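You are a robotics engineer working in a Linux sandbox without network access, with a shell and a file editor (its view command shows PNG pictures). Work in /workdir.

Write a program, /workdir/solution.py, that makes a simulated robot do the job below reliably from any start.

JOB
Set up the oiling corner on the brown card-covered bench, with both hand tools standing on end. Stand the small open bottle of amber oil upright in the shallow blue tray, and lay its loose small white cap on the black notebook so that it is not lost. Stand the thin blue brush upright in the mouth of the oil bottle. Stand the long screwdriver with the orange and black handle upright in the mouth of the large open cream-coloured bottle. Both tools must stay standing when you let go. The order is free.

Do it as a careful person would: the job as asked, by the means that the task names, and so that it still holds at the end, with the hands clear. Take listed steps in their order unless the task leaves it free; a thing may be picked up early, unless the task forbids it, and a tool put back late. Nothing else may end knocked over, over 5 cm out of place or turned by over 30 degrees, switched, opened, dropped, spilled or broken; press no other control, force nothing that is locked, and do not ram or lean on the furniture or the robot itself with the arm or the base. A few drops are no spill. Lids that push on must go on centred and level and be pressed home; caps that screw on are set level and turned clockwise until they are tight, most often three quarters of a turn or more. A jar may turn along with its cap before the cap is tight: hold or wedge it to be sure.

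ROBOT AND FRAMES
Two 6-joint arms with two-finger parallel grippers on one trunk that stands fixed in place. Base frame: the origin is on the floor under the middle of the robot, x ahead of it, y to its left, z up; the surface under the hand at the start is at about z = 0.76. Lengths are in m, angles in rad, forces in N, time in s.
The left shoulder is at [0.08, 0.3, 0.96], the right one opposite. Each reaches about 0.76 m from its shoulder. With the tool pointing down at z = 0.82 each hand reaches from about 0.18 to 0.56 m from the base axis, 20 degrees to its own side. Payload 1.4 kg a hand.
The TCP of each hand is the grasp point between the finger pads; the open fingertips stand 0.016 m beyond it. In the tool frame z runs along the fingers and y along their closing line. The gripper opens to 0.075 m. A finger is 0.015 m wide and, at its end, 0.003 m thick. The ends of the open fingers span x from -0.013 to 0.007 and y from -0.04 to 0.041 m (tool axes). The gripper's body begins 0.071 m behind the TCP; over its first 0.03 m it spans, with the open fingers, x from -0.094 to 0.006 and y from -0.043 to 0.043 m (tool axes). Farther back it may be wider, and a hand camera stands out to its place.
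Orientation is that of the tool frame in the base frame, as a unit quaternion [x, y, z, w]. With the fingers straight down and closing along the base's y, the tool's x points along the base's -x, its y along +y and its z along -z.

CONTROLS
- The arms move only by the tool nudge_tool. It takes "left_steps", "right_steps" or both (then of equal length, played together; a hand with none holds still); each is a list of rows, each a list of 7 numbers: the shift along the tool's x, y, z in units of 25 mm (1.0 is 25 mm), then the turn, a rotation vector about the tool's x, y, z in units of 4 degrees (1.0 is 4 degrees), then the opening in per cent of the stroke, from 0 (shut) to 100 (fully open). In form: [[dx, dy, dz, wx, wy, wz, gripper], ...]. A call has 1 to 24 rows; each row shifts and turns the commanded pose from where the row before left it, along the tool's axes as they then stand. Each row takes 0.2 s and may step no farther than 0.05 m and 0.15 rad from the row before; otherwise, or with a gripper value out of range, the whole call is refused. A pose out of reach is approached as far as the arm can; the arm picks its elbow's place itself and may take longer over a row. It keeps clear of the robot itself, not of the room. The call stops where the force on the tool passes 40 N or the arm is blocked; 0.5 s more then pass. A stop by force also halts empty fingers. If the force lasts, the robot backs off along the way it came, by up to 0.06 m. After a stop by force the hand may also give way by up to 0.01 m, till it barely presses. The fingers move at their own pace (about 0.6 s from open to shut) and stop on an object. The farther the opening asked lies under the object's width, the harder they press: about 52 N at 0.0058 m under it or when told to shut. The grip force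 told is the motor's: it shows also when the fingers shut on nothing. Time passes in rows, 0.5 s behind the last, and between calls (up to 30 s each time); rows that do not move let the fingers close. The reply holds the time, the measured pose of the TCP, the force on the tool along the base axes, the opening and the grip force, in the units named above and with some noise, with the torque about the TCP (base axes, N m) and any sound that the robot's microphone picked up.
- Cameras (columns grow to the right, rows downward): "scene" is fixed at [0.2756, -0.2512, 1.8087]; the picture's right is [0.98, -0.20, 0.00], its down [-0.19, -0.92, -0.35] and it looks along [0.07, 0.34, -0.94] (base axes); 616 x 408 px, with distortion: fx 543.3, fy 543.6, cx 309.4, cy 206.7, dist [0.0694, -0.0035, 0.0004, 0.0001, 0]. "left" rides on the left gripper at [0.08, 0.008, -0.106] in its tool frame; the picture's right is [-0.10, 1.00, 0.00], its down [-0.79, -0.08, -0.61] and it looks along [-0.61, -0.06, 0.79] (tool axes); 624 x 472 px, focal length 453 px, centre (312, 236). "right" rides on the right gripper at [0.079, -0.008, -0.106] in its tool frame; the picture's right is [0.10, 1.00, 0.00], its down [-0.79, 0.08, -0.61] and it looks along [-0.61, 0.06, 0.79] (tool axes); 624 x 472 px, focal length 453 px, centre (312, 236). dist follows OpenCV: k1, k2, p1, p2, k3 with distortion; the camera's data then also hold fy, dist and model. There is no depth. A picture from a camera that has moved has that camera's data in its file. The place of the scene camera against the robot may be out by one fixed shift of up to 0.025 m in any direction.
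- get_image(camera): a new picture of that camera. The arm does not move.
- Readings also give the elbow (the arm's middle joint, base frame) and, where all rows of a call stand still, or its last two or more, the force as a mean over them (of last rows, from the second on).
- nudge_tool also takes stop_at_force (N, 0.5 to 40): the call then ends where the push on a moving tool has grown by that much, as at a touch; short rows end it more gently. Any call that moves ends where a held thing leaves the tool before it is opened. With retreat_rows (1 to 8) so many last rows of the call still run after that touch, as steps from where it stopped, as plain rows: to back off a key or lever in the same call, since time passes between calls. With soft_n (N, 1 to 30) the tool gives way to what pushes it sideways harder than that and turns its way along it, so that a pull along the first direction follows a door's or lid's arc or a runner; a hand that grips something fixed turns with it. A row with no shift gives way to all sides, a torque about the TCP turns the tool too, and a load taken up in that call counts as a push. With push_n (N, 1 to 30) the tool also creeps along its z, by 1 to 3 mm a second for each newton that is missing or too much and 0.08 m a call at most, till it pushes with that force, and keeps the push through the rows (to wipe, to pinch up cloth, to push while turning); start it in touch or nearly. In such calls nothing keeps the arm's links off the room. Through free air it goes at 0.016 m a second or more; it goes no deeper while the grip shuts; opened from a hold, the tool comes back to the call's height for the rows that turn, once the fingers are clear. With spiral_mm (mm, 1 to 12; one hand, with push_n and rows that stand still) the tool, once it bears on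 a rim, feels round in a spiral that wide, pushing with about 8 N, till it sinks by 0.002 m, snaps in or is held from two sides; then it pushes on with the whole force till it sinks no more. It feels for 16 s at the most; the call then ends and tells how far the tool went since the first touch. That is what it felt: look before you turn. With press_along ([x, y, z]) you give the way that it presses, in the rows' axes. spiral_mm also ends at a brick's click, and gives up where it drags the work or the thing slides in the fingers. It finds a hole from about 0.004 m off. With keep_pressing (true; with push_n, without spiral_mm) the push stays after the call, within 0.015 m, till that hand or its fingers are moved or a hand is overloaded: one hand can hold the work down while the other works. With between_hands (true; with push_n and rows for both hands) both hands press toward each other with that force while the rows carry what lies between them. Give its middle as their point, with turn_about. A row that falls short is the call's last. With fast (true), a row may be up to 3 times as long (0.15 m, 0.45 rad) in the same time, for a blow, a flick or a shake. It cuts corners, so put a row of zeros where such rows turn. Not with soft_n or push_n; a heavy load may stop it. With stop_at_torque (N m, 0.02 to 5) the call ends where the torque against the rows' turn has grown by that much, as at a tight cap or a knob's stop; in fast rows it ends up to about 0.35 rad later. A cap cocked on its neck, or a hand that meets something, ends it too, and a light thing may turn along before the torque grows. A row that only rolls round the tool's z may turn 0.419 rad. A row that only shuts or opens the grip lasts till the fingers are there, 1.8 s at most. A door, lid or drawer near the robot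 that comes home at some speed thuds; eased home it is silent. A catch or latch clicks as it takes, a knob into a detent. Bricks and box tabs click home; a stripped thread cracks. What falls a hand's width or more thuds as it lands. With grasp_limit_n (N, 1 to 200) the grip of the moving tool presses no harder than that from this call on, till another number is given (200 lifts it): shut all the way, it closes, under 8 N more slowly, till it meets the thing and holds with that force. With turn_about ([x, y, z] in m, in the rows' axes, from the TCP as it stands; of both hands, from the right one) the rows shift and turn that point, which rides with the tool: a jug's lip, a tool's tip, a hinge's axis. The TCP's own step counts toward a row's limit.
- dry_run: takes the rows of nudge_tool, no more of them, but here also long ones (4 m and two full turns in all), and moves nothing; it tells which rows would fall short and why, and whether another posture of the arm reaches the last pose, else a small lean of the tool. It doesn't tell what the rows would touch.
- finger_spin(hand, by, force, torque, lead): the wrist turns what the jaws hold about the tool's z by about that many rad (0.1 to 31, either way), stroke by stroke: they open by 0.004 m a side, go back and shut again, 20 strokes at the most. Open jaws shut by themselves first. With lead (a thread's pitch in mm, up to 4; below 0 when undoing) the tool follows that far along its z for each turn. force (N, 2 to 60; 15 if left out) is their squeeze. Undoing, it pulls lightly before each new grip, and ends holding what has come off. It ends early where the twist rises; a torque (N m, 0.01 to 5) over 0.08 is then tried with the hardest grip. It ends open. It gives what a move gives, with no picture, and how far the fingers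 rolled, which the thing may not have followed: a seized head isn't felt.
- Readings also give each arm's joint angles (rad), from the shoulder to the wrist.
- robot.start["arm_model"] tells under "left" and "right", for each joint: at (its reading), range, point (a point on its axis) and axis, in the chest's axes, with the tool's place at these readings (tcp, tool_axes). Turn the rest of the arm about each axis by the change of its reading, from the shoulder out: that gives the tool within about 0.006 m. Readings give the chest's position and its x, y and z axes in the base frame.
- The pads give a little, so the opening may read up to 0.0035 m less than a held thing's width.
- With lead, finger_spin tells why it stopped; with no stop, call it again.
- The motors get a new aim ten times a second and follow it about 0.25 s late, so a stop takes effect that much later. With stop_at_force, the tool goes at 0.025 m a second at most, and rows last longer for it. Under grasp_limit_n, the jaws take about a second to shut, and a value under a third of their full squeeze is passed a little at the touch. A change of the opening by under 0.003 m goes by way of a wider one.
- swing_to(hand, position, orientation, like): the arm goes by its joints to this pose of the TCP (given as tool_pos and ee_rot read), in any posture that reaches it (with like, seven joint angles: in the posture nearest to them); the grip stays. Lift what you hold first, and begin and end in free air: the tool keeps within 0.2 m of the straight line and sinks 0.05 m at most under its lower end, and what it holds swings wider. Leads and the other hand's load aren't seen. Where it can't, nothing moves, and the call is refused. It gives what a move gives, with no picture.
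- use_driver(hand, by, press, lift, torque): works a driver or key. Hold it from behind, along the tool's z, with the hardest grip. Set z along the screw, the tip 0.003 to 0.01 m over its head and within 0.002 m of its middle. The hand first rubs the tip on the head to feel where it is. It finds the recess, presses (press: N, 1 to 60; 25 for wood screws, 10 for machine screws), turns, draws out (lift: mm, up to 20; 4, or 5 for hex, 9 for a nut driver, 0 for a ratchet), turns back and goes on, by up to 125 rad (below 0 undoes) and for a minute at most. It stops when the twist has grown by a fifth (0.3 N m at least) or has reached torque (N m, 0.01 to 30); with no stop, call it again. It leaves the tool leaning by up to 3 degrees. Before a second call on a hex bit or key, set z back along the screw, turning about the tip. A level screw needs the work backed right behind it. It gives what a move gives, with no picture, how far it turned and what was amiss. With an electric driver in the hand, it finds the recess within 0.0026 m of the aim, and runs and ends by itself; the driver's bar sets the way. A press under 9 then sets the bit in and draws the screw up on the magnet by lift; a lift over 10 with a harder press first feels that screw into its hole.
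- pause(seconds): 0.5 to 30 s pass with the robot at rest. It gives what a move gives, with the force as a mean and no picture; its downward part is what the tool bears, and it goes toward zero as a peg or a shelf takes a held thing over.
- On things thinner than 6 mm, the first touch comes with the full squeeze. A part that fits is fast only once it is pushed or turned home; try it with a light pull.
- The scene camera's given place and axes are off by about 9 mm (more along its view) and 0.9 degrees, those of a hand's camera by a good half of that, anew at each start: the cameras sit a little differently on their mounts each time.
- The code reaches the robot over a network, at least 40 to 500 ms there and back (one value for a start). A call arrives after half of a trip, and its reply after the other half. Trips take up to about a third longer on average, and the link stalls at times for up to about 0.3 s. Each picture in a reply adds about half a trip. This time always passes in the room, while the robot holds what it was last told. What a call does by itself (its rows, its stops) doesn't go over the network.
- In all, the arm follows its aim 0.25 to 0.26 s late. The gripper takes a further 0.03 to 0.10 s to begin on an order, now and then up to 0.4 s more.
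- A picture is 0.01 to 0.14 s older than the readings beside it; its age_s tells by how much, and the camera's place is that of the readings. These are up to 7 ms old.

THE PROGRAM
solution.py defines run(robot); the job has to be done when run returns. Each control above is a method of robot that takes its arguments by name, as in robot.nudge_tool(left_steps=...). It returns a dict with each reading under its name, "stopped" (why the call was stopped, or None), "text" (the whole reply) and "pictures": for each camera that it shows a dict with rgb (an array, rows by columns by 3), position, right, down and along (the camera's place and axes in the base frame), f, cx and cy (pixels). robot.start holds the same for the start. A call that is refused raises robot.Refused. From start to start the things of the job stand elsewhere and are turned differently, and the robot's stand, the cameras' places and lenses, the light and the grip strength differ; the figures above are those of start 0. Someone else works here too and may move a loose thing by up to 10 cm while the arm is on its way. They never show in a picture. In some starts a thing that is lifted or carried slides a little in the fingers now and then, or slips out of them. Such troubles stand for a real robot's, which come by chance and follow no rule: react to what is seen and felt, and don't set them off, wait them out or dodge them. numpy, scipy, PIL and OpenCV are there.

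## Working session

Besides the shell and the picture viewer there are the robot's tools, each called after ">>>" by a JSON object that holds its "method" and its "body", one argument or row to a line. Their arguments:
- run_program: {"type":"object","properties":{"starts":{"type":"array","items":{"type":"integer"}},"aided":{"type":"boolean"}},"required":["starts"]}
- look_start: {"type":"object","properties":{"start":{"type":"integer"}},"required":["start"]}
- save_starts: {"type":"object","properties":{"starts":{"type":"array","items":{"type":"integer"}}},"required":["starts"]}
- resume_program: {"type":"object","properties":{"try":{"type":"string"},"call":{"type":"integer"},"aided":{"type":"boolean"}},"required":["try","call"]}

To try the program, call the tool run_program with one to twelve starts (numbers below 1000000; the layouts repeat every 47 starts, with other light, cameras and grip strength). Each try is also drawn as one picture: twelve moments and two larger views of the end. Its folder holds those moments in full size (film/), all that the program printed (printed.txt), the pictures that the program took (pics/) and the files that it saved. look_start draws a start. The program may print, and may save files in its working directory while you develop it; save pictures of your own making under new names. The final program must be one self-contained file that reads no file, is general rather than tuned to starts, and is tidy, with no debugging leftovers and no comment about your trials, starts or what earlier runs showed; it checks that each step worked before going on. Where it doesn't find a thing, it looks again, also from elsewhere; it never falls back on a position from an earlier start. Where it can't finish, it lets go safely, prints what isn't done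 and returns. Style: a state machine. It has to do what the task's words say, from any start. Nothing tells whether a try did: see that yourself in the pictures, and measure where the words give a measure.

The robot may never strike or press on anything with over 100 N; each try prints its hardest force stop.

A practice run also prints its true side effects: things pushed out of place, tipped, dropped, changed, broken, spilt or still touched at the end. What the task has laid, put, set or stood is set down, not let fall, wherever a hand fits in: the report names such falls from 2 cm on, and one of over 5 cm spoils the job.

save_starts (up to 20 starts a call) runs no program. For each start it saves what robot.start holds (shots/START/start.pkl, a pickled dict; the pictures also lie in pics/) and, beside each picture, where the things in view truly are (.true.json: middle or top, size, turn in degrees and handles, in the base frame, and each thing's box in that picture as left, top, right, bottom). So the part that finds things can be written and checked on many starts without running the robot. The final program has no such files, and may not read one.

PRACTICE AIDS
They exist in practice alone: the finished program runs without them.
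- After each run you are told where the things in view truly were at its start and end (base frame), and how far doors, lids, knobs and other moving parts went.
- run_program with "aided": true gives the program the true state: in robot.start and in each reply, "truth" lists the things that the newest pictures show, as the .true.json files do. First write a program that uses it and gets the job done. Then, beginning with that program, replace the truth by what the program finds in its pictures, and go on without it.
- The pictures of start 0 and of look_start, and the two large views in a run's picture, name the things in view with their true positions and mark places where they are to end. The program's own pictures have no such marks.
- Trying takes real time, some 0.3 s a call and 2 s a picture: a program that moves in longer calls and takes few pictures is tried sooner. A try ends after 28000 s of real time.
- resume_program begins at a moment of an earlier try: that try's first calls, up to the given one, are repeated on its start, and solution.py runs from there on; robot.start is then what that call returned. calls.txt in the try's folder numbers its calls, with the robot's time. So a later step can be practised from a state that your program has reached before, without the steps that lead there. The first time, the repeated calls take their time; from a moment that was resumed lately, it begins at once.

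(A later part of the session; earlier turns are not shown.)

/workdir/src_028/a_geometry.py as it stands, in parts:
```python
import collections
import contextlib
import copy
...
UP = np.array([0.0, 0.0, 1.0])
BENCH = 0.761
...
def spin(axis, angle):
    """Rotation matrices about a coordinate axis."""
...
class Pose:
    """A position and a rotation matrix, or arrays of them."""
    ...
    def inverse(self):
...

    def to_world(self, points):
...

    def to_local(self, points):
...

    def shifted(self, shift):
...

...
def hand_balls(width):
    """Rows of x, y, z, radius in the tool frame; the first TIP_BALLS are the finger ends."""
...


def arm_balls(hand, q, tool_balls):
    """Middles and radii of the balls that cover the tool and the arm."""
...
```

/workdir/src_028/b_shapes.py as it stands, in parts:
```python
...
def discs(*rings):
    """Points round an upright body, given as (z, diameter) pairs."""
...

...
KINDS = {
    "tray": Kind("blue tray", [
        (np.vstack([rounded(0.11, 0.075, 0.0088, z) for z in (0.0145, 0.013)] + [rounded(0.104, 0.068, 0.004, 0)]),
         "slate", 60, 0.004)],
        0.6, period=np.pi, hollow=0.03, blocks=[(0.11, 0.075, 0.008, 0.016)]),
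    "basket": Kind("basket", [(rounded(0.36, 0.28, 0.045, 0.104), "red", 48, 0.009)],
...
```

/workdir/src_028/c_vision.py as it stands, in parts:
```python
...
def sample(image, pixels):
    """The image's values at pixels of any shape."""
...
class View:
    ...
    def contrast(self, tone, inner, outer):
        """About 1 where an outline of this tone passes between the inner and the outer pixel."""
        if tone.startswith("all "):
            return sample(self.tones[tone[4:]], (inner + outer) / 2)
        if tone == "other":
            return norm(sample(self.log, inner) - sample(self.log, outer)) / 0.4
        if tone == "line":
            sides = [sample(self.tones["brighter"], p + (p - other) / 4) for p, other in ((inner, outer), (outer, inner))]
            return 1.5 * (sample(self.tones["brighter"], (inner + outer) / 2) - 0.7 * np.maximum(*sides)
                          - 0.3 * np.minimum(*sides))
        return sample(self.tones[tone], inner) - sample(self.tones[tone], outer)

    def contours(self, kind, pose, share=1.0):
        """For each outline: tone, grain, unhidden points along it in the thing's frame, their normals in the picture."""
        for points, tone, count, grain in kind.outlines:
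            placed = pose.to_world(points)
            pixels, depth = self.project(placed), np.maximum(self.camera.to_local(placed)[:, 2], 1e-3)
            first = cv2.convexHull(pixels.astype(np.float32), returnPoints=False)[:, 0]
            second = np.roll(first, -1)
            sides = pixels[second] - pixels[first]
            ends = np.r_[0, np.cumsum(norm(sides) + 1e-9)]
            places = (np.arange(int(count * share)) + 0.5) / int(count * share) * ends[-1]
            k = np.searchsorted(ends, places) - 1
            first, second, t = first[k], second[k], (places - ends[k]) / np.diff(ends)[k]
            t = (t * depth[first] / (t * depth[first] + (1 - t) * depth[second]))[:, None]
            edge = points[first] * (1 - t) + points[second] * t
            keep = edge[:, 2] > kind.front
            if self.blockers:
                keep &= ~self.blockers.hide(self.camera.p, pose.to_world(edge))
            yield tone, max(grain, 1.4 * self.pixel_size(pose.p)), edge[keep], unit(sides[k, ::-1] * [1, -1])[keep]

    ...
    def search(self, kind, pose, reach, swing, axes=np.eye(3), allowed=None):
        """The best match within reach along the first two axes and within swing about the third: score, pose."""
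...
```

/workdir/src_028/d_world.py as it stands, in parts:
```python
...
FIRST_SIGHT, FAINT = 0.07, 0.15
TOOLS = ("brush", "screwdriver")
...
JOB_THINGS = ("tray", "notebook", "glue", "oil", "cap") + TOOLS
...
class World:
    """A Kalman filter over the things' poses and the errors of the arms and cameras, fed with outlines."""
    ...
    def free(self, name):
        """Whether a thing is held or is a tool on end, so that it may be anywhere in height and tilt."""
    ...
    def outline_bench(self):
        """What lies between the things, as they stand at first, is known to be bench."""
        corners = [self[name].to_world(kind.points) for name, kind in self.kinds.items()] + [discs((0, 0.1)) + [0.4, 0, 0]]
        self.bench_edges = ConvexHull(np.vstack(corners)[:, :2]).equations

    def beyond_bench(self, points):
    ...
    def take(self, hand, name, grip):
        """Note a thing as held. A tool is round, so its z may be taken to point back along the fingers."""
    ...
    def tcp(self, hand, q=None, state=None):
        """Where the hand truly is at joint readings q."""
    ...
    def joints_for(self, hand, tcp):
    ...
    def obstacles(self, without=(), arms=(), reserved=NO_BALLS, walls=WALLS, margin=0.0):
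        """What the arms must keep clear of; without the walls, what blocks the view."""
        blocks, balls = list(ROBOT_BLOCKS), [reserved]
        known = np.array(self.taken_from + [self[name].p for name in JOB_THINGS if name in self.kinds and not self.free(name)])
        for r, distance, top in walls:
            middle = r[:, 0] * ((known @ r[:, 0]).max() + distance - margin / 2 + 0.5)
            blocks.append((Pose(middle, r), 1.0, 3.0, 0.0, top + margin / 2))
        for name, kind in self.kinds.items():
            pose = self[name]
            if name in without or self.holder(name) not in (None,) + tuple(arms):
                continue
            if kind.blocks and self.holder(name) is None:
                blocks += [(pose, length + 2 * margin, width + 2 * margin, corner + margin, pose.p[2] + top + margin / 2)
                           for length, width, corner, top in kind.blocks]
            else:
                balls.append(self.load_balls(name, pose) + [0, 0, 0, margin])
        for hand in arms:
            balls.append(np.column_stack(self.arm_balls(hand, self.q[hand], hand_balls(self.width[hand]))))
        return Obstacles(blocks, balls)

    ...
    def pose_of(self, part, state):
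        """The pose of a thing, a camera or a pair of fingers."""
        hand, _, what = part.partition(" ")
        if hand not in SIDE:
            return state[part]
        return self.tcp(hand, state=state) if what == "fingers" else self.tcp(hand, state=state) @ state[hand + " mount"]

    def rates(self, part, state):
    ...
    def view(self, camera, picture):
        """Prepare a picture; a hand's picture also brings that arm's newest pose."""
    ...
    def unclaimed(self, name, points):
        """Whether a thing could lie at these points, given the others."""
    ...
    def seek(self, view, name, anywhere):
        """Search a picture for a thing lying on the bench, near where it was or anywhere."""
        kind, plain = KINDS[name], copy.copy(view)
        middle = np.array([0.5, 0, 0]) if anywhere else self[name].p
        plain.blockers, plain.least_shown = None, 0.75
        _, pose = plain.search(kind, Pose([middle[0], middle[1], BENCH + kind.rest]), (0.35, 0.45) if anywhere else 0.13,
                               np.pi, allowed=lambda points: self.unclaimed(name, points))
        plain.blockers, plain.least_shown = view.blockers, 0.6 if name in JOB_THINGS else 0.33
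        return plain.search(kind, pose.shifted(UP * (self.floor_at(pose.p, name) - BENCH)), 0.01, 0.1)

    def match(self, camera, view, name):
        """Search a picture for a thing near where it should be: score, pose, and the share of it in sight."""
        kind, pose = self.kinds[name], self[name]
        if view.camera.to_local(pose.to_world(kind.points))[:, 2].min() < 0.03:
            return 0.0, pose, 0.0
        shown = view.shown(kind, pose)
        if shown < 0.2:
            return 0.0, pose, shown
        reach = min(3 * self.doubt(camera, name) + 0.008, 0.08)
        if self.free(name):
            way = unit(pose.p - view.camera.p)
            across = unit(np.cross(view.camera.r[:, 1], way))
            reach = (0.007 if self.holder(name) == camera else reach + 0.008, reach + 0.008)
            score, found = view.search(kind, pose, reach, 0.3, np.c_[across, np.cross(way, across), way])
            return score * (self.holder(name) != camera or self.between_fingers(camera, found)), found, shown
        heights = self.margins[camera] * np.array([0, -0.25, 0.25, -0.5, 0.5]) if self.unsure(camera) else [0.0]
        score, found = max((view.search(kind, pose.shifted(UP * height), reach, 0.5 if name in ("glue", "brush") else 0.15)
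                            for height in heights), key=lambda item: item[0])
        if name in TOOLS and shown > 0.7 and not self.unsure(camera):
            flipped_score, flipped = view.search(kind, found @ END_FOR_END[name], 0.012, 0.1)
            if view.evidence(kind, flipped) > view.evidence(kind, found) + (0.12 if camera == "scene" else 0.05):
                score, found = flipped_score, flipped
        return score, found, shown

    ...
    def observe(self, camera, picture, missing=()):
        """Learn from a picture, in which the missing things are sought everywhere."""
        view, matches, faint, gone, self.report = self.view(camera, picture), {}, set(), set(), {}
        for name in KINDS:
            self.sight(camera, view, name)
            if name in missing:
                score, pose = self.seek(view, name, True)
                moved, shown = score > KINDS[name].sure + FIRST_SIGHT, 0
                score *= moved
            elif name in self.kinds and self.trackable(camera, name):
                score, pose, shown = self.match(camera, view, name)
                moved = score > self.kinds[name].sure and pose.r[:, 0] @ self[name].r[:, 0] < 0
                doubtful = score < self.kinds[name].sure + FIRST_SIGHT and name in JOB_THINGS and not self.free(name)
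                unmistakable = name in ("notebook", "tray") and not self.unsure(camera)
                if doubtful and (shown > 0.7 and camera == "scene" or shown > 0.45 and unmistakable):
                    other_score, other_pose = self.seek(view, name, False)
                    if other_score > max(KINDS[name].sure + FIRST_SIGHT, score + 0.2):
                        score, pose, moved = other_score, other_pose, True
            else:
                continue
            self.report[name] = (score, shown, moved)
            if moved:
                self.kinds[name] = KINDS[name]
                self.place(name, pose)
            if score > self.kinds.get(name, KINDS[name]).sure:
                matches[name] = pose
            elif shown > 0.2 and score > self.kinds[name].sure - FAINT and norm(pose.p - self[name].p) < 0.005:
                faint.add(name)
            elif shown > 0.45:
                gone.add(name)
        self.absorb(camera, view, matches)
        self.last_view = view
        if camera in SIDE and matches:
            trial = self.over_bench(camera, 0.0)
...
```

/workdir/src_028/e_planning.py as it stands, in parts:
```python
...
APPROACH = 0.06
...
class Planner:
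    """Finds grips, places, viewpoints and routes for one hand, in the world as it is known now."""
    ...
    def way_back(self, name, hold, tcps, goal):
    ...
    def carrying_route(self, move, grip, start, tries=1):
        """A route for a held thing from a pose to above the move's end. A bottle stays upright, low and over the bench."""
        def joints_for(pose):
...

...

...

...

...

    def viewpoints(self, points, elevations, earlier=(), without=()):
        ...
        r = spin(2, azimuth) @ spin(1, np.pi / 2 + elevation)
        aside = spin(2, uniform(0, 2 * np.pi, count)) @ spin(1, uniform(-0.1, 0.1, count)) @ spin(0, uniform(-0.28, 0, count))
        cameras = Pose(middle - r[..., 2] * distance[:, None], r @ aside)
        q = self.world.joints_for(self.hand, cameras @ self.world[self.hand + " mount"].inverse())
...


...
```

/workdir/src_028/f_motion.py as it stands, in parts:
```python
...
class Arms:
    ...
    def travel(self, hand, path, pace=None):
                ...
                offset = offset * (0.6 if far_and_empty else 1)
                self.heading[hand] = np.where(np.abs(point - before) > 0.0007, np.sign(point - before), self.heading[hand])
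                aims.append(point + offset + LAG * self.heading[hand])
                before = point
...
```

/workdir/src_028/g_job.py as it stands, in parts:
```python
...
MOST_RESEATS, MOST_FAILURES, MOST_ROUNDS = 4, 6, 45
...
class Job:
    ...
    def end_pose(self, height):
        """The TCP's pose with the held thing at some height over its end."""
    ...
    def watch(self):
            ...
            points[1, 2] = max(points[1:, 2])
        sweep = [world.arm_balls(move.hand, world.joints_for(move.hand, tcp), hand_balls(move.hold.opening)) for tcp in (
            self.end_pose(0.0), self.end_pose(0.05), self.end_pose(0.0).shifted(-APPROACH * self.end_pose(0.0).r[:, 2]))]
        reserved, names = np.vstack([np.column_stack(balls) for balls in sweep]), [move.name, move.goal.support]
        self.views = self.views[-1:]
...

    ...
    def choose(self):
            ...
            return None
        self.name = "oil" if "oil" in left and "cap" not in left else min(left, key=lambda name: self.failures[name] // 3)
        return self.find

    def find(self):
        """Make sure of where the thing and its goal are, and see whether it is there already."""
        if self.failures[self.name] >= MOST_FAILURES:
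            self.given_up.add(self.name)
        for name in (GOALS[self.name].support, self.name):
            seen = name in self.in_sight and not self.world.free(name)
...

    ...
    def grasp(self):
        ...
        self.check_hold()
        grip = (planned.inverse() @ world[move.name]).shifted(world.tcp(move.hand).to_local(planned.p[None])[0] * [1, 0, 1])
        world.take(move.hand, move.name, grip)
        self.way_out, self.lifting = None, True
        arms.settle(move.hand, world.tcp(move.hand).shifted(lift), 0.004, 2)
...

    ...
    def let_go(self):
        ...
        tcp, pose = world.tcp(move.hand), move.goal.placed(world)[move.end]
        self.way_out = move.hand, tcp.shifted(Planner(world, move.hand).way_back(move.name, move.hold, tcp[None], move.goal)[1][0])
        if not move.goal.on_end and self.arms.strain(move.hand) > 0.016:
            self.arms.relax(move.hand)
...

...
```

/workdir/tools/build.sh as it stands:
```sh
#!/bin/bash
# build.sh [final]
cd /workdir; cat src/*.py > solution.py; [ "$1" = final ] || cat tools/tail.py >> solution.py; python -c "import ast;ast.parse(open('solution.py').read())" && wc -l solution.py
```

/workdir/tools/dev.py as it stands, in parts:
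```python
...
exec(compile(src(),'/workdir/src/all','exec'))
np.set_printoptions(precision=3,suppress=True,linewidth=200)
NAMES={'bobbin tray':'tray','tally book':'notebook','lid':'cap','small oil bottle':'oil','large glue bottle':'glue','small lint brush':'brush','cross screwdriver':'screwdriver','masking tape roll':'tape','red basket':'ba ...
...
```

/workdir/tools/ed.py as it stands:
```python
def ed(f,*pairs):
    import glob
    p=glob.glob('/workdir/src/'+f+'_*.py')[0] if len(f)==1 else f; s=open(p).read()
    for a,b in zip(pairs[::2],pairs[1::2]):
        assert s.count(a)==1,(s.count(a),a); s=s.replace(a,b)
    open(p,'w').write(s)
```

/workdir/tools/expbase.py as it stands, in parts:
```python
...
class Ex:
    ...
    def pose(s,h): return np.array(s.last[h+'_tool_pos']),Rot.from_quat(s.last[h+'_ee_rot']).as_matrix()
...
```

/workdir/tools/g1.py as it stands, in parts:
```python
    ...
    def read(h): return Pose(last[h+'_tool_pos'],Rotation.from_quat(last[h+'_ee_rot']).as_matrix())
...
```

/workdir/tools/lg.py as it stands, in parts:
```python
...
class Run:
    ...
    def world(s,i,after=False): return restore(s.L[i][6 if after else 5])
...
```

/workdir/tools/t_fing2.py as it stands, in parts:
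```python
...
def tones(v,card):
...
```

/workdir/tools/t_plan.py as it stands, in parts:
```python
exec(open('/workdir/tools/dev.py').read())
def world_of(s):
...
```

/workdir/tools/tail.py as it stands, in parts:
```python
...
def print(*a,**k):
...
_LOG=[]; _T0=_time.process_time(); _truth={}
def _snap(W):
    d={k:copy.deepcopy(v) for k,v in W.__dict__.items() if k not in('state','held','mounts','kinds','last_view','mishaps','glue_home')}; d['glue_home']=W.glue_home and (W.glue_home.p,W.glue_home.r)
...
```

```bash
cd /workdir/tools && cat > /tmp/e1.py <<'EOF'
import sys; sys.path.insert(0,'/workdir/tools')
from ed import ed
ed('a','import collections\n','''"""Sets up the oiling corner: the cap on the notebook, the oil bottle in the tray, the brush standing in the oil
bottle and the screwdriver standing in the cream bottle.

The things are found by matching their outlines in the pictures. One Kalman filter (World) holds their poses together
with the errors of the arms and cameras; Planner picks grips, viewpoints and routes that keep clear of everything
known; Arms drives the soft joints along them; Job is the state machine that does and checks the steps.
"""
import collections
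''')
ed('c','''            sides = [sample(self.tones["brighter"], p + (p - other) / 4) for p, other in ((inner, outer), (outer, inner))]
            return 1.5 * (sample(self.tones["brighter"], (inner + outer) / 2) - 0.7 * np.maximum(*sides)
                          - 0.3 * np.minimum(*sides))
''','''            middle, *sides = (sample(self.tones["brighter"], inner + share * (outer - inner))
                              for share in (0.5, -0.25, 1.25))
            return 1.5 * (middle - 0.7 * np.maximum(*sides) - 0.3 * np.minimum(*sides))
''',
'''"""For each outline: tone, grain, unhidden points along it in the thing's frame, their normals in the picture."""''',
'''"""For each outline: tone, grain, unhidden points on it in the thing's frame, their normals in the picture."""''')
ed('d','''        corners = [self[name].to_world(kind.points) for name, kind in self.kinds.items()] + [discs((0, 0.1)) + [0.4, 0, 0]]
        self.bench_edges = ConvexHull(np.vstack(corners)[:, :2]).equations
''','''        corners = [self[name].to_world(kind.points) for name, kind in self.kinds.items()]
        self.bench_edges = ConvexHull(np.vstack(corners + [discs((0, 0.1)) + [0.4, 0, 0]])[:, :2]).equations
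''',
'''        known = np.array(self.taken_from + [self[name].p for name in JOB_THINGS if name in self.kinds and not self.free(name)])
''','''        resting = [self[name].p for name in JOB_THINGS if name in self.kinds and not self.free(name)]
        known = np.array(self.taken_from + resting)
''',
'''                blocks += [(pose, length + 2 * margin, width + 2 * margin, corner + margin, pose.p[2] + top + margin / 2)
                           for length, width, corner, top in kind.blocks]
''','''                growth = np.array([2, 2, 1, 0.5]) * margin + [0, 0, 0, pose.p[2]]
                blocks += [(pose, *(block + growth).tolist()) for block in kind.blocks]
''',
'''        return self.tcp(hand, state=state) if what == "fingers" else self.tcp(hand, state=state) @ state[hand + " mount"]
''','''        tcp = self.tcp(hand, state=state)
        return tcp if what == "fingers" else tcp @ state[hand + " mount"]
''',
'''        middle = np.array([0.5, 0, 0]) if anywhere else self[name].p
''','''        middle, reach = ((0.5, 0.0), (0.35, 0.45)) if anywhere else (self[name].p[:2], 0.13)
''',
'''        _, pose = plain.search(kind, Pose([middle[0], middle[1], BENCH + kind.rest]), (0.35, 0.45) if anywhere else 0.13,
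                               np.pi, allowed=lambda points: self.unclaimed(name, points))
''','''        _, pose = plain.search(kind, Pose([*middle, BENCH + kind.rest]), reach, np.pi,
                               allowed=lambda points: self.unclaimed(name, points))
''',
'''        score, found = max((view.search(kind, pose.shifted(UP * height), reach, 0.5 if name in ("glue", "brush") else 0.15)
                            for height in heights), key=lambda item: item[0])
''','''        swing = 0.5 if name in ("glue", "brush") else 0.15
        score, found = max((view.search(kind, pose.shifted(UP * height), reach, swing) for height in heights),
                           key=lambda item: item[0])
''',
'''        view, matches, faint, gone, self.report = self.view(camera, picture), {}, set(), set(), {}
''','''        view, matches, faint, gone = self.view(camera, picture), {}, set(), set()
''',
'''            self.report[name] = (score, shown, moved)
''','',
'''        self.last_view = view
''','')
ed('e','''"""A route for a held thing from a pose to above the move's end. A bottle stays upright, low and over the bench."""''',
'''"""A route for a held thing to above the move's end. A bottle stays upright, low and over the bench."""''',
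'''        aside = spin(2, uniform(0, 2 * np.pi, count)) @ spin(1, uniform(-0.1, 0.1, count)) @ spin(0, uniform(-0.28, 0, count))
''','''        aside = (spin(2, uniform(0, 2 * np.pi, count)) @ spin(1, uniform(-0.1, 0.1, count))
                 @ spin(0, uniform(-0.28, 0, count)))
''')
ed('f','''                self.heading[hand] = np.where(np.abs(point - before) > 0.0007, np.sign(point - before), self.heading[hand])
''','''                turning = np.abs(point - before) > 0.0007
                self.heading[hand] = np.where(turning, np.sign(point - before), self.heading[hand])
''')
ed('g','''        sweep = [world.arm_balls(move.hand, world.joints_for(move.hand, tcp), hand_balls(move.hold.opening)) for tcp in (
            self.end_pose(0.0), self.end_pose(0.05), self.end_pose(0.0).shifted(-APPROACH * self.end_pose(0.0).r[:, 2]))]
''','''        down, balls = self.end_pose(0.0), hand_balls(move.hold.opening)
        sweep = [world.arm_balls(move.hand, world.joints_for(move.hand, down.shifted(shift)), balls)
                 for shift in (0.0, 0.05 * UP, -APPROACH * down.r[:, 2])]
''',
'''        self.name = "oil" if "oil" in left and "cap" not in left else min(left, key=lambda name: self.failures[name] // 3)
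''','''        if "oil" in left and "brush" in left:
            left.remove("brush")
        self.name = min(left, key=lambda name: self.failures[name] // 3)
''',
'''        if self.failures[self.name] >= MOST_FAILURES:
            self.given_up.add(self.name)
''','''        if self.failures[self.name] >= MOST_FAILURES:
            self.given_up |= {"oil", "brush"} if self.name == "oil" else {self.name}
''',
'''        grip = (planned.inverse() @ world[move.name]).shifted(world.tcp(move.hand).to_local(planned.p[None])[0] * [1, 0, 1])
        world.take(move.hand, move.name, grip)
''','''        short = world.tcp(move.hand).to_local(planned.p[None])[0] * [1, 0, 1]
        world.take(move.hand, move.name, (planned.inverse() @ world[move.name]).shifted(short))
''',
'''        self.way_out = move.hand, tcp.shifted(Planner(world, move.hand).way_back(move.name, move.hold, tcp[None], move.goal)[1][0])
''','''        _, ways = Planner(world, move.hand).way_back(move.name, move.hold, tcp[None], move.goal)
        self.way_out = move.hand, tcp.shifted(ways[0])
''')
hook='''_view0,_match0,_seek0=World.view,World.match,World.seek
def _view(self,camera,picture): self.report={}; self.last_view=_view0(self,camera,picture); return self.last_view
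def _match(self,camera,view,name): r=_match0(self,camera,view,name); self.report[name]=(r[0],r[2],False); return r
def _seek(self,view,name,anywhere):
    r=_seek0(self,view,name,anywhere); s,sh,_=self.report.get(name,(0,0,0))
    if r[0]>max(KINDS[name].sure+FIRST_SIGHT,s+.2): self.report[name]=(r[0],sh,True)
    elif anywhere: self.report[name]=(r[0],0,False)
    return r
World.view,World.match,World.seek=_view,_match,_seek
'''
ed('/workdir/tools/tail.py','def _snap(W):',hook+'def _snap(W):')
ed('/workdir/tools/dev.py','np.set_printoptions',hook+'np.set_printoptions')
EOF
python /tmp/e1.py && cd .. && awk 'length>120 {print FILENAME":"FNR": "$0}' src/*.py; tools/build.sh; cat > tools/t_unused.py <<'EOF'
import ast,glob,re,collections
s=''.join(open(f).read() for f in sorted(glob.glob('/workdir/src/*.py'))); t=ast.parse(s)
defs=set()
for n in ast.walk(t):
    if isinstance(n,(ast.FunctionDef,ast.ClassDef)): defs.add(n.name)
    if isinstance(n,ast.Name) and isinstance(n.ctx,ast.Store): defs.add(n.id)
    if isinstance(n,ast.Attribute) and isinstance(n.ctx,ast.Store): defs.add(n.attr)
    if isinstance(n,ast.alias): defs.add(n.name)
loads={n.id for n in ast.walk(t) if isinstance(n,ast.Name) and isinstance(n.ctx,ast.Load)}|{n.attr for n in ast.walk(t) if isinstance(n,ast.Attribute) and isinstance(n.ctx,ast.Load)}
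print('never read:',sorted(defs-loads))
import builtins
args={a.arg for n in ast.walk(t) if isinstance(n,ast.arguments) for a in n.args+n.kwonlyargs+[x for x in(n.vararg,n.kwarg) if x]}
print('undefined:',sorted({n.id for n in ast.walk(t) if isinstance(n,ast.Name)}-defs-args-set(dir(builtins))))
for f in ast.walk(t):
    if isinstance(f,ast.FunctionDef):
        st={n.id for n in ast.walk(f) if isinstance(n,ast.Name) and isinstance(n.ctx,ast.Store)}|{a.arg for a in f.args.args}; ld={n.id for n in ast.walk(f) if isinstance(n,ast.Name) and isinstance(n.ctx,ast.Load)}
        if st-ld-{'_','self'}: print(f.name,st-ld-{'_','self'})
EOF
python tools/t_unused.py
```

```text
1835 solution.py
never read: ['_', '__getitem__', '__init__', '__matmul__', 'numpy']
undefined: ['np', 'refusal', 'trouble']
risk_of_spilling {'q'}
risk_of_falling {'way'}
```

```bash
cd /workdir/tools && cat > /tmp/e2.py <<'EOF'
import sys; sys.path.insert(0,'/workdir/tools')
from ed import ed
ed('g','''        if "oil" in left and "brush" in left:
            left.remove("brush")
        self.name = min(left, key=lambda name: self.failures[name] // 3)
''','''        ready = [name for name in left if name not in TOOLS or "oil" not in left]
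        self.name = min(ready, key=lambda name: self.failures[name] // 3)
''','''        if self.failures[self.name] >= MOST_FAILURES:
            self.given_up |= {"oil", "brush"} if self.name == "oil" else {self.name}
''','''        if self.failures[self.name] >= MOST_FAILURES or self.name == "brush" and "oil" not in self.done:
            self.given_up.add(self.name)
''',
'''        """Pick the next step. Steps that keep failing wait for the others; at the end all are checked once more."""
''','''        """Pick the next step. The tools wait for the oil bottle, and a step that keeps failing waits for the others.
        At the end all are checked once more."""
''')
EOF
python /tmp/e2.py && cd .. && tools/build.sh
```

```text
1835 solution.py
```

>>> {"method": "run_program", "body": {
  "starts": [2,5,70,16,9,14,52,68],
  "aided": true
}}

```text
start 2: the program ran to its end; ended at 440 s after 255 calls; force stops 0; side effects: none; picture: runs/028_start2/film.png
truly, at the start (base frame, m): small oil bottle middle [0.554, -0.186, 0.809], turned 32.0 degrees; bobbin tray middle [0.42, 0.01, 0.769], turned 90.0 degrees; small lint brush middle [0.29, -0.129, 0.764], turned 107.0 degrees; cross screwdriver middle [0.236, -0.05, 0.777], turned -91.0 degrees; large glue bottle middle [0.458, -0.124, 0.846], turned 98.0 degrees; lid middle [0.32, 0.06, 0.768], turned 90.0 degrees; tally book middle [0.264, 0.217, 0.768], turned -93.0 degrees; masking tape roll middle [0.382, -0.2, 0.782], turned 90.0 degrees; shoe upper middle [0.528, 0.211, 0.829], its own corners [[0.536, 0.293, 0.813], [0.472, 0.272, 0.814], [0.517, 0.112, 0.813], [0.594, 0.137, 0.811]], 100% lying open; shoe upper middle [0.527, 0.211, 0.826], its own corners [[0.536, 0.293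, 0.811], [0.472, 0.272, 0.81], [0.517, 0.112, 0.81], [0.593, 0.137, 0.809]], 100% lying open; shoe upper middle [0.527, 0.211, 0.824], its own corners [[0.536, 0.293, 0.807], [0.472, 0.272, 0.808], [0.517, 0.112, 0.807], [0.593, 0.137, 0.807]], 100% lying open; shoe upper middle [0.527, 0.211, 0.821], its own corners [[0.536, 0.293, 0.805], [0.472, 0.272, 0.805], [0.517, 0.112, 0.804], [0.593, 0.137, 0.804]], 100% lying open; shoe upper middle [0.528, 0.211, 0.818], its own corners [[0.536, 0.293, 0.802], [0.472, 0.272, 0.802], [0.518, 0.112, 0.802], [0.593, 0.137, 0.802]], 100% lying open; shoe upper middle [0.528, 0.211, 0.816], its own corners [[0.536, 0.293, 0.8], [0.473, 0.272, 0.8], [0.518, 0.112, 0.8], [0.593, 0.137, 0.8]], 100% lying open; red basket middle [0.577, 0.196, 0.814], turned 108.0 degrees; black insole board pack middle [0.577, 0.196, 0.782], turned 108.0 degrees
truly, at the end (base frame, m): small oil bottle middle [0.422, 0.006, 0.814], turned 71.0 degrees; bobbin tray middle [0.42, 0.01, 0.769], turned 90.0 degrees; small lint brush middle [0.423, 0.005, 0.825], turned 69.0 degrees; cross screwdriver middle [0.455, -0.123, 0.928], turned -180.0 degrees; large glue bottle middle [0.458, -0.123, 0.846], turned 97.0 degrees; lid middle [0.275, 0.211, 0.781], turned 102.0 degrees; tally book middle [0.264, 0.217, 0.768], turned -92.0 degrees; masking tape roll middle [0.382, -0.2, 0.782], turned 90.0 degrees
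end t440 calls 255 cpu 65

start 5: the program ran to its end; ended at 489 s after 274 calls; force stops 1, the hardest at 40 N; side effects: none; picture: runs/028_start5/film.png
truly, at the start (base frame, m): small oil bottle middle [0.605, -0.231, 0.809], turned 91.0 degrees; bobbin tray middle [0.47, -0.09, 0.769], turned 90.0 degrees; small lint brush middle [0.354, -0.207, 0.764], turned -83.0 degrees; cross screwdriver middle [0.297, -0.104, 0.777], turned -81.0 degrees; large glue bottle middle [0.508, -0.224, 0.846], turned 98.0 degrees; lid middle [0.37, -0.04, 0.768], turned 90.0 degrees; tally book middle [0.325, 0.148, 0.768], turned 167.0 degrees; masking tape roll middle [0.432, -0.3, 0.782], turned 90.0 degrees; strap snippet middle [0.378, -0.112, 0.762], its own corners [[0.386, -0.121, 0.762], [0.383, -0.102, 0.762], [0.369, -0.104, 0.762], [0.372, -0.123, 0.762]], 100% lying open; shoe upper middle [0.578, 0.111, 0.829], its own corners [[0.586, 0.193, 0.813], [0.522, 0.172, 0.814], [0.567, 0.012, 0.813], [0.644, 0.037, 0.811]], 100% lying open; shoe upper middle [0.577, 0.111, 0.826], its own corners [[0.586, 0.193, 0.811], [0.522, 0.172, 0.81], [0.567, 0.012, 0.81], [0.643, 0.037, 0.809]], 100% lying open; shoe upper middle [0.577, 0.111, 0.824], its own corners [[0.586, 0.193, 0.807], [0.522, 0.172, 0.808], [0.567, 0.012, 0.807], [0.643, 0.037, 0.807]], 100% lying open; shoe upper middle [0.577, 0.111, 0.821], its own corners [[0.586, 0.193, 0.805], [0.522, 0.172, 0.805], [0.567, 0.012, 0.804], [0.643, 0.037, 0.804]], 100% lying open; shoe upper middle [0.578, 0.111, 0.818], its own corners [[0.586, 0.193, 0.802], [0.522, 0.172, 0.802], [0.568, 0.012, 0.802], [0.643, 0.037, 0.802]], 100% lying open; shoe upper middle [0.578, 0.111, 0.816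], its own corners [[0.586, 0.193, 0.8], [0.523, 0.172, 0.8], [0.568, 0.012, 0.8], [0.643, 0.037, 0.8]], 100% lying open; small tape roll middle [0.675, -0.317, 0.766], turned 90.0 degrees
truly, at the end (base frame, m): small oil bottle middle [0.475, -0.089, 0.814], turned 117.0 degrees; bobbin tray middle [0.47, -0.09, 0.769], turned 90.0 degrees; small lint brush middle [0.477, -0.086, 0.824], turned 180.0 degrees; cross screwdriver middle [0.509, -0.229, 0.93], turned -49.0 degrees; large glue bottle middle [0.508, -0.224, 0.846], turned 98.0 degrees; lid middle [0.324, 0.146, 0.781], turned 109.0 degrees; tally book middle [0.325, 0.148, 0.768], turned 167.0 degrees; masking tape roll middle [0.432, -0.3, 0.782], turned 90.0 degrees
reach: the oil bottle is not where it was
carry: the right arm stopped: stopped in row 7 (right hand): the held thing left the tool; the commanded pose is now the measured one
reach: the right arm stopped: stopped in row 1 (right hand): the force on the tool passed its limit at 40 N (the readings are from after the stop); the commanded pose is now the measured one
end t489 calls 274 cpu 67

start 70: the program ran to its end; ended at 648 s after 294 calls; force stops 0; side effects: none; picture: runs/028_start70/film.png
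truly, at the start (base frame, m): small oil bottle middle [0.559, -0.294, 0.809], turned -35.0 degrees; bobbin tray middle [0.47, -0.04, 0.769], turned 90.0 degrees; small lint brush middle [0.41, -0.055, 0.766], turned 86.0 degrees; cross screwdriver middle [0.286, -0.095, 0.776], turned 107.0 degrees; large glue bottle middle [0.468, -0.159, 0.846], turned 180.0 degrees; lid middle [0.37, 0.01, 0.768], turned 90.0 degrees; tally book middle [0.332, 0.189, 0.768], turned -5.0 degrees; shoe upper middle [0.578, 0.161, 0.829], its own corners [[0.586, 0.243, 0.813], [0.522, 0.222, 0.814], [0.567, 0.062, 0.813], [0.644, 0.087, 0.811]], 100% lying open; shoe upper middle [0.577, 0.161, 0.826], its own corners [[0.586, 0.243, 0.811], [0.522, 0.222, 0.81], [0.567, 0.062, 0.81], [0.643, 0.087, 0.809]], 100% lying open; shoe upper middle [0.577, 0.161, 0.824], its own corners [[0.586, 0.243, 0.807], [0.522, 0.222, 0.808], [0.567, 0.062, 0.807], [0.643, 0.087, 0.807]], 100% lying open; shoe upper middle [0.577, 0.161, 0.821], its own corners [[0.586, 0.243, 0.805], [0.522, 0.222, 0.805], [0.567, 0.062, 0.804], [0.643, 0.087, 0.804]], 100% lying open; shoe upper middle [0.578, 0.161, 0.818], its own corners [[0.586, 0.243, 0.802], [0.522, 0.222, 0.802], [0.568, 0.062, 0.802], [0.643, 0.087, 0.802]], 100% lying open; shoe upper middle [0.578, 0.161, 0.816], its own corners [[0.586, 0.243, 0.8], [0.523, 0.222, 0.8], [0.568, 0.062, 0.8], [0.643, 0.087, 0.8]], 100% lying open; red basket middle [0.627, 0.146, 0.814], turned 108.0 degrees; black insole board pack middle [0.627, 0.146, 0.782], turned 108.0 degrees; shoe upper middle [0.681, 0.148, 0.813], its own corners [[0.633, 0.209, 0.837], [0.692, 0.232, 0.818], [0.746, 0.075, 0.813], [0.672, 0.049, 0.825]], 100% lying open
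truly, at the end (base frame, m): small oil bottle middle [0.47, -0.043, 0.814], turned -37.0 degrees; bobbin tray middle [0.47, -0.04, 0.769], turned 90.0 degrees; small lint brush middle [0.473, -0.045, 0.825], turned -52.0 degrees; cross screwdriver middle [0.496, -0.178, 0.93], turned -121.0 degrees; large glue bottle middle [0.496, -0.177, 0.846], turned 179.0 degrees; lid middle [0.328, 0.183, 0.781], turned 102.0 degrees; tally book middle [0.332, 0.189, 0.768], turned -5.0 degrees; masking tape roll middle [0.432, -0.25, 0.782], turned 90.0 degrees
carry: the right arm stopped: stopped in row 8 (right hand): the held thing left the tool; the commanded pose is now the measured one
end t647 calls 294 cpu 95

start 16: the program ran to its end; ended at 617 s after 309 calls; force stops 0; side effects: none; picture: runs/028_start16/film.png
truly, at the start (base frame, m): small oil bottle middle [0.646, -0.142, 0.809], turned 90.0 degrees; bobbin tray middle [0.47, 0.01, 0.769], turned 90.0 degrees; small lint brush middle [0.374, -0.071, 0.766], turned -90.0 degrees; cross screwdriver middle [0.307, -0.002, 0.777], turned 82.0 degrees; large glue bottle middle [0.548, -0.149, 0.846], turned 1.0 degrees; lid middle [0.37, 0.06, 0.768], turned 90.0 degrees; tally book middle [0.322, 0.245, 0.768], turned 175.0 degrees; masking tape roll middle [0.432, -0.2, 0.782], turned 90.0 degrees; shoe upper middle [0.578, 0.211, 0.829], its own corners [[0.586, 0.293, 0.813], [0.522, 0.272, 0.814], [0.567, 0.112, 0.813], [0.644, 0.137, 0.811]], 100% lying open; shoe upper middle [0.577, 0.211, 0.826], its own corners [[0.586, 0.293, 0.811], [0.522, 0.272, 0.81], [0.567, 0.112, 0.81], [0.643, 0.137, 0.809]], 100% lying open; shoe upper middle [0.577, 0.211, 0.824], its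 own corners [[0.586, 0.293, 0.807], [0.522, 0.272, 0.808], [0.567, 0.112, 0.807], [0.643, 0.137, 0.807]], 100% lying open; shoe upper middle [0.577, 0.211, 0.821], its own corners [[0.586, 0.293, 0.805], [0.522, 0.272, 0.805], [0.567, 0.112, 0.804], [0.643, 0.137, 0.804]], 100% lying open; shoe upper middle [0.578, 0.211, 0.818], its own corners [[0.586, 0.293, 0.802], [0.522, 0.272, 0.802], [0.568, 0.112, 0.802], [0.643, 0.137, 0.802]], 100% lying open; shoe upper middle [0.578, 0.211, 0.816], its own corners [[0.586, 0.293, 0.8], [0.523, 0.272, 0.8], [0.568, 0.112, 0.8], [0.643, 0.137, 0.8]], 100% lying open; red basket middle [0.627, 0.196, 0.814], turned 108.0 degrees; black insole board pack middle [0.627, 0.196, 0.782], turned 108.0 degrees
truly, at the end (base frame, m): small oil bottle middle [0.473, 0.008, 0.814], turned 117.0 degrees; bobbin tray middle [0.47, 0.01, 0.769], turned 90.0 degrees; small lint brush middle [0.474, 0.008, 0.825], turned 180.0 degrees; cross screwdriver middle [0.519, -0.151, 0.928], turned -66.0 degrees; large glue bottle middle [0.519, -0.147, 0.846], turned 1.0 degrees; lid middle [0.317, 0.245, 0.781], turned 99.0 degrees; tally book middle [0.322, 0.245, 0.768], turned 175.0 degrees; masking tape roll middle [0.432, -0.2, 0.782], turned 90.0 degrees
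reach: the cream bottle seems to have been moved
grasp: the right hand's load has slipped
rescue: the right arm stopped: stopped in row 2 (right hand): the held thing left the tool; the commanded pose is now the measured one
end t616 calls 309 cpu 81

start 9: the program ran to its end; ended at 758 s after 467 calls; force stops 0; side effects: none; picture: runs/028_start9/film.png
truly, at the start (base frame, m): small oil bottle middle [0.697, -0.148, 0.809], turned -19.0 degrees; bobbin tray middle [0.52, 0.01, 0.769], turned 90.0 degrees; small lint brush middle [0.455, -0.12, 0.764], turned 15.0 degrees; cross screwdriver middle [0.335, -0.068, 0.775], turned 75.0 degrees; large glue bottle middle [0.6, -0.181, 0.846], turned 106.0 degrees; lid middle [0.42, 0.06, 0.768], turned 90.0 degrees; tally book middle [0.361, 0.204, 0.768], turned 3.0 degrees; masking tape roll middle [0.482, -0.2, 0.782], turned 90.0 degrees; shoe upper middle [0.628, 0.211, 0.829], its own corners [[0.636, 0.293, 0.813], [0.572, 0.272, 0.814], [0.617, 0.112, 0.813], [0.694, 0.137, 0.811]], 100% lying open; shoe upper middle [0.627, 0.211, 0.826], its own corners [[0.636, 0.293, 0.811], [0.572, 0.272, 0.81], [0.617, 0.112, 0.81], [0.693, 0.137, 0.809]], 100% lying open; shoe upper middle [0.627, 0.211, 0.824], its own corners [[0.636, 0.293, 0.807], [0.572, 0.272, 0.808], [0.617, 0.112, 0.807], [0.693, 0.137, 0.807]], 100% lying open; shoe upper middle [0.627, 0.211, 0.821], its own corners [[0.636, 0.293, 0.805], [0.572, 0.272, 0.805], [0.617, 0.112, 0.804], [0.693, 0.137, 0.804]], 100% lying open; shoe upper middle [0.628, 0.211, 0.818], its own corners [[0.636, 0.293, 0.802], [0.572, 0.272, 0.802], [0.618, 0.112, 0.802], [0.693, 0.137, 0.802]], 100% lying open; shoe upper middle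 [0.628, 0.211, 0.816], its own corners [[0.636, 0.293, 0.8], [0.573, 0.272, 0.8], [0.618, 0.112, 0.8], [0.693, 0.137, 0.8]], 100% lying open; red basket middle [0.677, 0.196, 0.814], turned 108.0 degrees; strap snippet middle [0.428, -0.012, 0.762], its own corners [[0.436, -0.021, 0.762], [0.433, -0.002, 0.762], [0.419, -0.004, 0.762], [0.422, -0.023, 0.762]], 100% lying open
truly, at the end (base frame, m): small oil bottle middle [0.519, 0.008, 0.814], turned -23.0 degrees; bobbin tray middle [0.52, 0.01, 0.769], turned 90.0 degrees; small lint brush middle [0.519, 0.007, 0.825], turned -180.0 degrees; cross screwdriver middle [0.576, -0.145, 0.929], turned 34.0 degrees; large glue bottle middle [0.574, -0.148, 0.846], turned 122.0 degrees; lid middle [0.363, 0.208, 0.781], turned 111.0 degrees; tally book middle [0.361, 0.204, 0.768], turned 3.0 degrees
reach: the screwdriver seems to have been moved
end t758 calls 467 cpu 88

start 14: the program ran to its end; ended at 575 s after 275 calls; force stops 0; side effects: none; picture: runs/028_start14/film.png
truly, at the start (base frame, m): small oil bottle middle [0.646, -0.192, 0.809], turned 90.0 degrees; bobbin tray middle [0.47, -0.04, 0.769], turned 90.0 degrees; small lint brush middle [0.38, -0.096, 0.766], turned -61.0 degrees; cross screwdriver middle [0.3, -0.07, 0.777], turned 90.0 degrees; large glue bottle middle [0.552, -0.209, 0.846], turned -70.0 degrees; lid middle [0.37, 0.01, 0.768], turned 90.0 degrees; tally book middle [0.329, 0.295, 0.768], turned 177.0 degrees; masking tape roll middle [0.432, -0.25, 0.782], turned 90.0 degrees; shoe upper middle [0.578, 0.161, 0.829], its own corners [[0.586, 0.243, 0.813], [0.522, 0.222, 0.814], [0.567, 0.062, 0.813], [0.644, 0.087, 0.811]], 100%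 lying open; shoe upper middle [0.577, 0.161, 0.826], its own corners [[0.586, 0.243, 0.811], [0.522, 0.222, 0.81], [0.567, 0.062, 0.81], [0.643, 0.087, 0.809]], 100% lying open; shoe upper middle [0.577, 0.161, 0.824], its own corners [[0.586, 0.243, 0.807], [0.522, 0.222, 0.808], [0.567, 0.062, 0.807], [0.643, 0.087, 0.807]], 100% lying open; shoe upper middle [0.577, 0.161, 0.821], its own corners [[0.586, 0.243, 0.805], [0.522, 0.222, 0.805], [0.567, 0.062, 0.804], [0.643, 0.087, 0.804]], 100% lying open; shoe upper middle [0.578, 0.161, 0.818], its own corners [[0.586, 0.243, 0.802], [0.522, 0.222, 0.802], [0.568, 0.062, 0.802], [0.643, 0.087, 0.802]], 100% lying open; shoe upper middle [0.578, 0.161, 0.816], its own corners [[0.586, 0.243, 0.8], [0.523, 0.222, 0.8], [0.568, 0.062, 0.8], [0.643, 0.087, 0.8]], 100% lying open; strap snippet middle [0.378, -0.062, 0.762], its own corners [[0.386, -0.071, 0.762], [0.383, -0.052, 0.762], [0.369, -0.054, 0.762], [0.372, -0.073, 0.762]], 100% lying open; red basket middle [0.627, 0.146, 0.814], turned 108.0 degrees
truly, at the end (base frame, m): small oil bottle middle [0.469, -0.04, 0.814], turned 106.0 degrees; bobbin tray middle [0.47, -0.04, 0.769], turned 90.0 degrees; small lint brush middle [0.467, -0.041, 0.825], turned 180.0 degrees; cross screwdriver middle [0.524, -0.187, 0.93], turned 107.0 degrees; large glue bottle middle [0.525, -0.187, 0.846], turned -71.0 degrees; lid middle [0.323, 0.293, 0.781], turned 155.0 degrees; tally book middle [0.329, 0.295, 0.768], turned 177.0 degrees; masking tape roll middle [0.432, -0.25, 0.782], turned 90.0 degrees
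grasp: the left hand's load has slipped
end t575 calls 275 cpu 69

start 52: the program ran to its end; ended at 511 s after 276 calls; force stops 0; side effects: none; picture: runs/028_start52/film.png
truly, at the start (base frame, m): small oil bottle middle [0.605, -0.231, 0.809], turned 91.0 degrees; bobbin tray middle [0.47, -0.09, 0.769], turned 90.0 degrees; small lint brush middle [0.354, -0.207, 0.764], turned -83.0 degrees; cross screwdriver middle [0.297, -0.104, 0.777], turned -81.0 degrees; large glue bottle middle [0.508, -0.224, 0.846], turned 98.0 degrees; lid middle [0.37, -0.04, 0.768], turned 90.0 degrees; tally book middle [0.325, 0.148, 0.768], turned 167.0 degrees; masking tape roll middle [0.432, -0.3, 0.782], turned 90.0 degrees; strap snippet middle [0.378, -0.112, 0.762], its own corners [[0.386, -0.121, 0.762], [0.383, -0.102, 0.762], [0.369, -0.104, 0.762], [0.372, -0.123, 0.762]], 100% lying open; shoe upper middle [0.578, 0.111, 0.829], its own corners [[0.586, 0.193, 0.813], [0.522, 0.172, 0.814], [0.567, 0.012, 0.813], [0.644, 0.037, 0.811]], 100% lying open; shoe upper middle [0.577, 0.111, 0.826], its own corners [[0.586, 0.193, 0.811], [0.522, 0.172, 0.81], [0.567, 0.012, 0.81], [0.643, 0.037, 0.809]], 100% lying open; shoe upper middle [0.577, 0.111, 0.824], its own corners [[0.586, 0.193, 0.807], [0.522, 0.172, 0.808], [0.567, 0.012, 0.807], [0.643, 0.037, 0.807]], 100% lying open; shoe upper middle [0.577, 0.111, 0.821], its own corners [[0.586, 0.193, 0.805], [0.522, 0.172, 0.805], [0.567, 0.012, 0.804], [0.643, 0.037, 0.804]], 100% lying open; shoe upper middle [0.578, 0.111, 0.818], its own corners [[0.586, 0.193, 0.802], [0.522, 0.172, 0.802], [0.568, 0.012, 0.802], [0.643, 0.037, 0.802]], 100% lying open; shoe upper middle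 [0.578, 0.111, 0.816], its own corners [[0.586, 0.193, 0.8], [0.523, 0.172, 0.8], [0.568, 0.012, 0.8], [0.643, 0.037, 0.8]], 100% lying open; small tape roll middle [0.675, -0.317, 0.766], turned 90.0 degrees
truly, at the end (base frame, m): small oil bottle middle [0.469, -0.09, 0.814], turned 92.0 degrees; bobbin tray middle [0.47, -0.09, 0.769], turned 90.0 degrees; small lint brush middle [0.468, -0.091, 0.825], turned 180.0 degrees; cross screwdriver middle [0.506, -0.221, 0.93], turned 63.0 degrees; large glue bottle middle [0.508, -0.224, 0.846], turned 98.0 degrees; lid middle [0.324, 0.147, 0.781], turned 100.0 degrees; tally book middle [0.325, 0.148, 0.768], turned 167.0 degrees; masking tape roll middle [0.432, -0.3, 0.782], turned 90.0 degrees
end t510 calls 276 cpu 62

start 68: the program ran to its end; ended at 446 s after 263 calls; force stops 0; side effects: none; picture: runs/028_start68/film.png
truly, at the start (base frame, m): small oil bottle middle [0.632, -0.257, 0.809], turned -93.0 degrees; bobbin tray middle [0.47, -0.09, 0.769], turned 90.0 degrees; small lint brush middle [0.439, -0.193, 0.764], turned -16.0 degrees; cross screwdriver middle [0.297, -0.208, 0.775], turned 108.0 degrees; large glue bottle middle [0.54, -0.274, 0.846], turned 177.0 degrees; lid middle [0.37, -0.04, 0.768], turned 90.0 degrees; tally book middle [0.35, 0.12, 0.768], turned 180.0 degrees; masking tape roll middle [0.432, -0.3, 0.782], turned 90.0 degrees; strap snippet middle [0.378, -0.112, 0.762], its own corners [[0.386, -0.121, 0.762], [0.383, -0.102, 0.762], [0.369, -0.104, 0.762], [0.372, -0.123, 0.762]], 100% lying open; shoe upper middle [0.578, 0.111, 0.829], its own corners [[0.586, 0.193, 0.813], [0.522, 0.172, 0.814], [0.567, 0.012, 0.813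], [0.644, 0.037, 0.811]], 100% lying open; shoe upper middle [0.577, 0.111, 0.826], its own corners [[0.586, 0.193, 0.811], [0.522, 0.172, 0.81], [0.567, 0.012, 0.81], [0.643, 0.037, 0.809]], 100% lying open; shoe upper middle [0.578, 0.111, 0.816], its own corners [[0.586, 0.193, 0.8], [0.523, 0.172, 0.8], [0.568, 0.012, 0.8], [0.643, 0.037, 0.8]], 100% lying open; small tape roll middle [0.675, -0.317, 0.766], turned 90.0 degrees; red basket middle [0.627, 0.096, 0.814], turned 108.0 degrees; strap snippet middle [0.692, -0.256, 0.761], its own corners [[0.694, -0.267, 0.761], [0.699, -0.249, 0.762], [0.69, -0.244, 0.762], [0.685, -0.263, 0.761]], 100% lying open; black insole board pack middle [0.627, 0.096, 0.782], turned 108.0 degrees
truly, at the end (base frame, m): small oil bottle middle [0.47, -0.088, 0.814], turned -87.0 degrees; bobbin tray middle [0.47, -0.09, 0.769], turned 90.0 degrees; small lint brush middle [0.468, -0.086, 0.825], turned 180.0 degrees; cross screwdriver middle [0.537, -0.312, 0.93], turned 87.0 degrees; large glue bottle middle [0.537, -0.315, 0.846], turned 178.0 degrees; lid middle [0.351, 0.122, 0.781], turned 131.0 degrees; tally book middle [0.35, 0.12, 0.768], turned -180.0 degrees; masking tape roll middle [0.432, -0.3, 0.782], turned 90.0 degrees
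reach: things have moved about the screwdriver
end t446 calls 263 cpu 63
```

```bash
cd /workdir && cd tools && export OMP_NUM_THREADS=1 OPENBLAS_NUM_THREADS=1 && python t_truth.py 028 2>&1 | cut -c1-220 | tail -60; python t_glue.py 028 2>&1 | cut -c1-200 | tail -20
```

```text
028_start14
  END oil-tray [-1.  0.] cap-nb [-6. -2. 13.] brush [-2. -1. 11.] 90 scr [-1.  0. 84.] 89
028_start16
  END oil-tray [ 3. -2.] cap-nb [-5.  0. 13.] brush [ 1.  0. 11.] 90 scr [ 0. -4. 82.] 88
028_start2
  L46 c177 choose/brush oil [ 0.422  0.006  0.814 71.   ] d [0. 2. 0. 1.]
  END oil-tray [ 2. -4.] cap-nb [11. -6. 13.] brush [ 1. -1. 11.] 90 scr [-3.  0. 82.] 88
028_start5
  END oil-tray [5. 1.] cap-nb [-1. -2. 13.] brush [ 2.  3. 10.] 90 scr [ 1. -5. 84.] 87
028_start52
  END oil-tray [-1.  0.] cap-nb [-1. -1. 13.] brush [-1. -1. 11.] 90 scr [-2.  3. 84.] 89
028_start68
  L19 c57 choose/cap notebook [   0.35     0.12     0.768 -180.   ] d [   0.    0.    0. -360.]
  L51 c189 reach/screwdriver screwdriver [  0.306  -0.179   0.775 108.   ] d [ 9. 29.  0.  0.]
  END oil-tray [0. 2.] cap-nb [ 1.  2. 13.] brush [-2.  2. 11.] 90 scr [ 0.  3. 84.] 89
028_start70
  END oil-tray [ 0. -3.] cap-nb [-4. -6. 13.] brush [ 3. -2. 11.] 90 scr [ 0. -1. 84.] 89
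028_start9
  L88 c352 grasp/screwdriver glue [  0.574  -0.148   0.846 122.   ] d [0. 2. 0. 3.]
  END oil-tray [-1. -2.] cap-nb [ 2.  4. 13.] brush [ 0. -1. 11.] 90 scr [ 2.  3. 83.] 90
028_start14 oil left tilt 70 true shift 35 turn -1 est at let go 34 z -0.8 later 36
028_start16 oil left tilt 70 true shift 29 turn 1 est at let go 33 z 1.6 later 35
028_start68 oil right tilt 41 true shift 41 turn 1 est at let go 37 z 2.7 later 41
028_start70 brush right tilt 31 true shift 33 turn -1 est at let go 38 z 1.2 later 33
028_start9 oil left tilt 90 true shift 40 turn 13 est at let go 35 z 1.8 later 40
```

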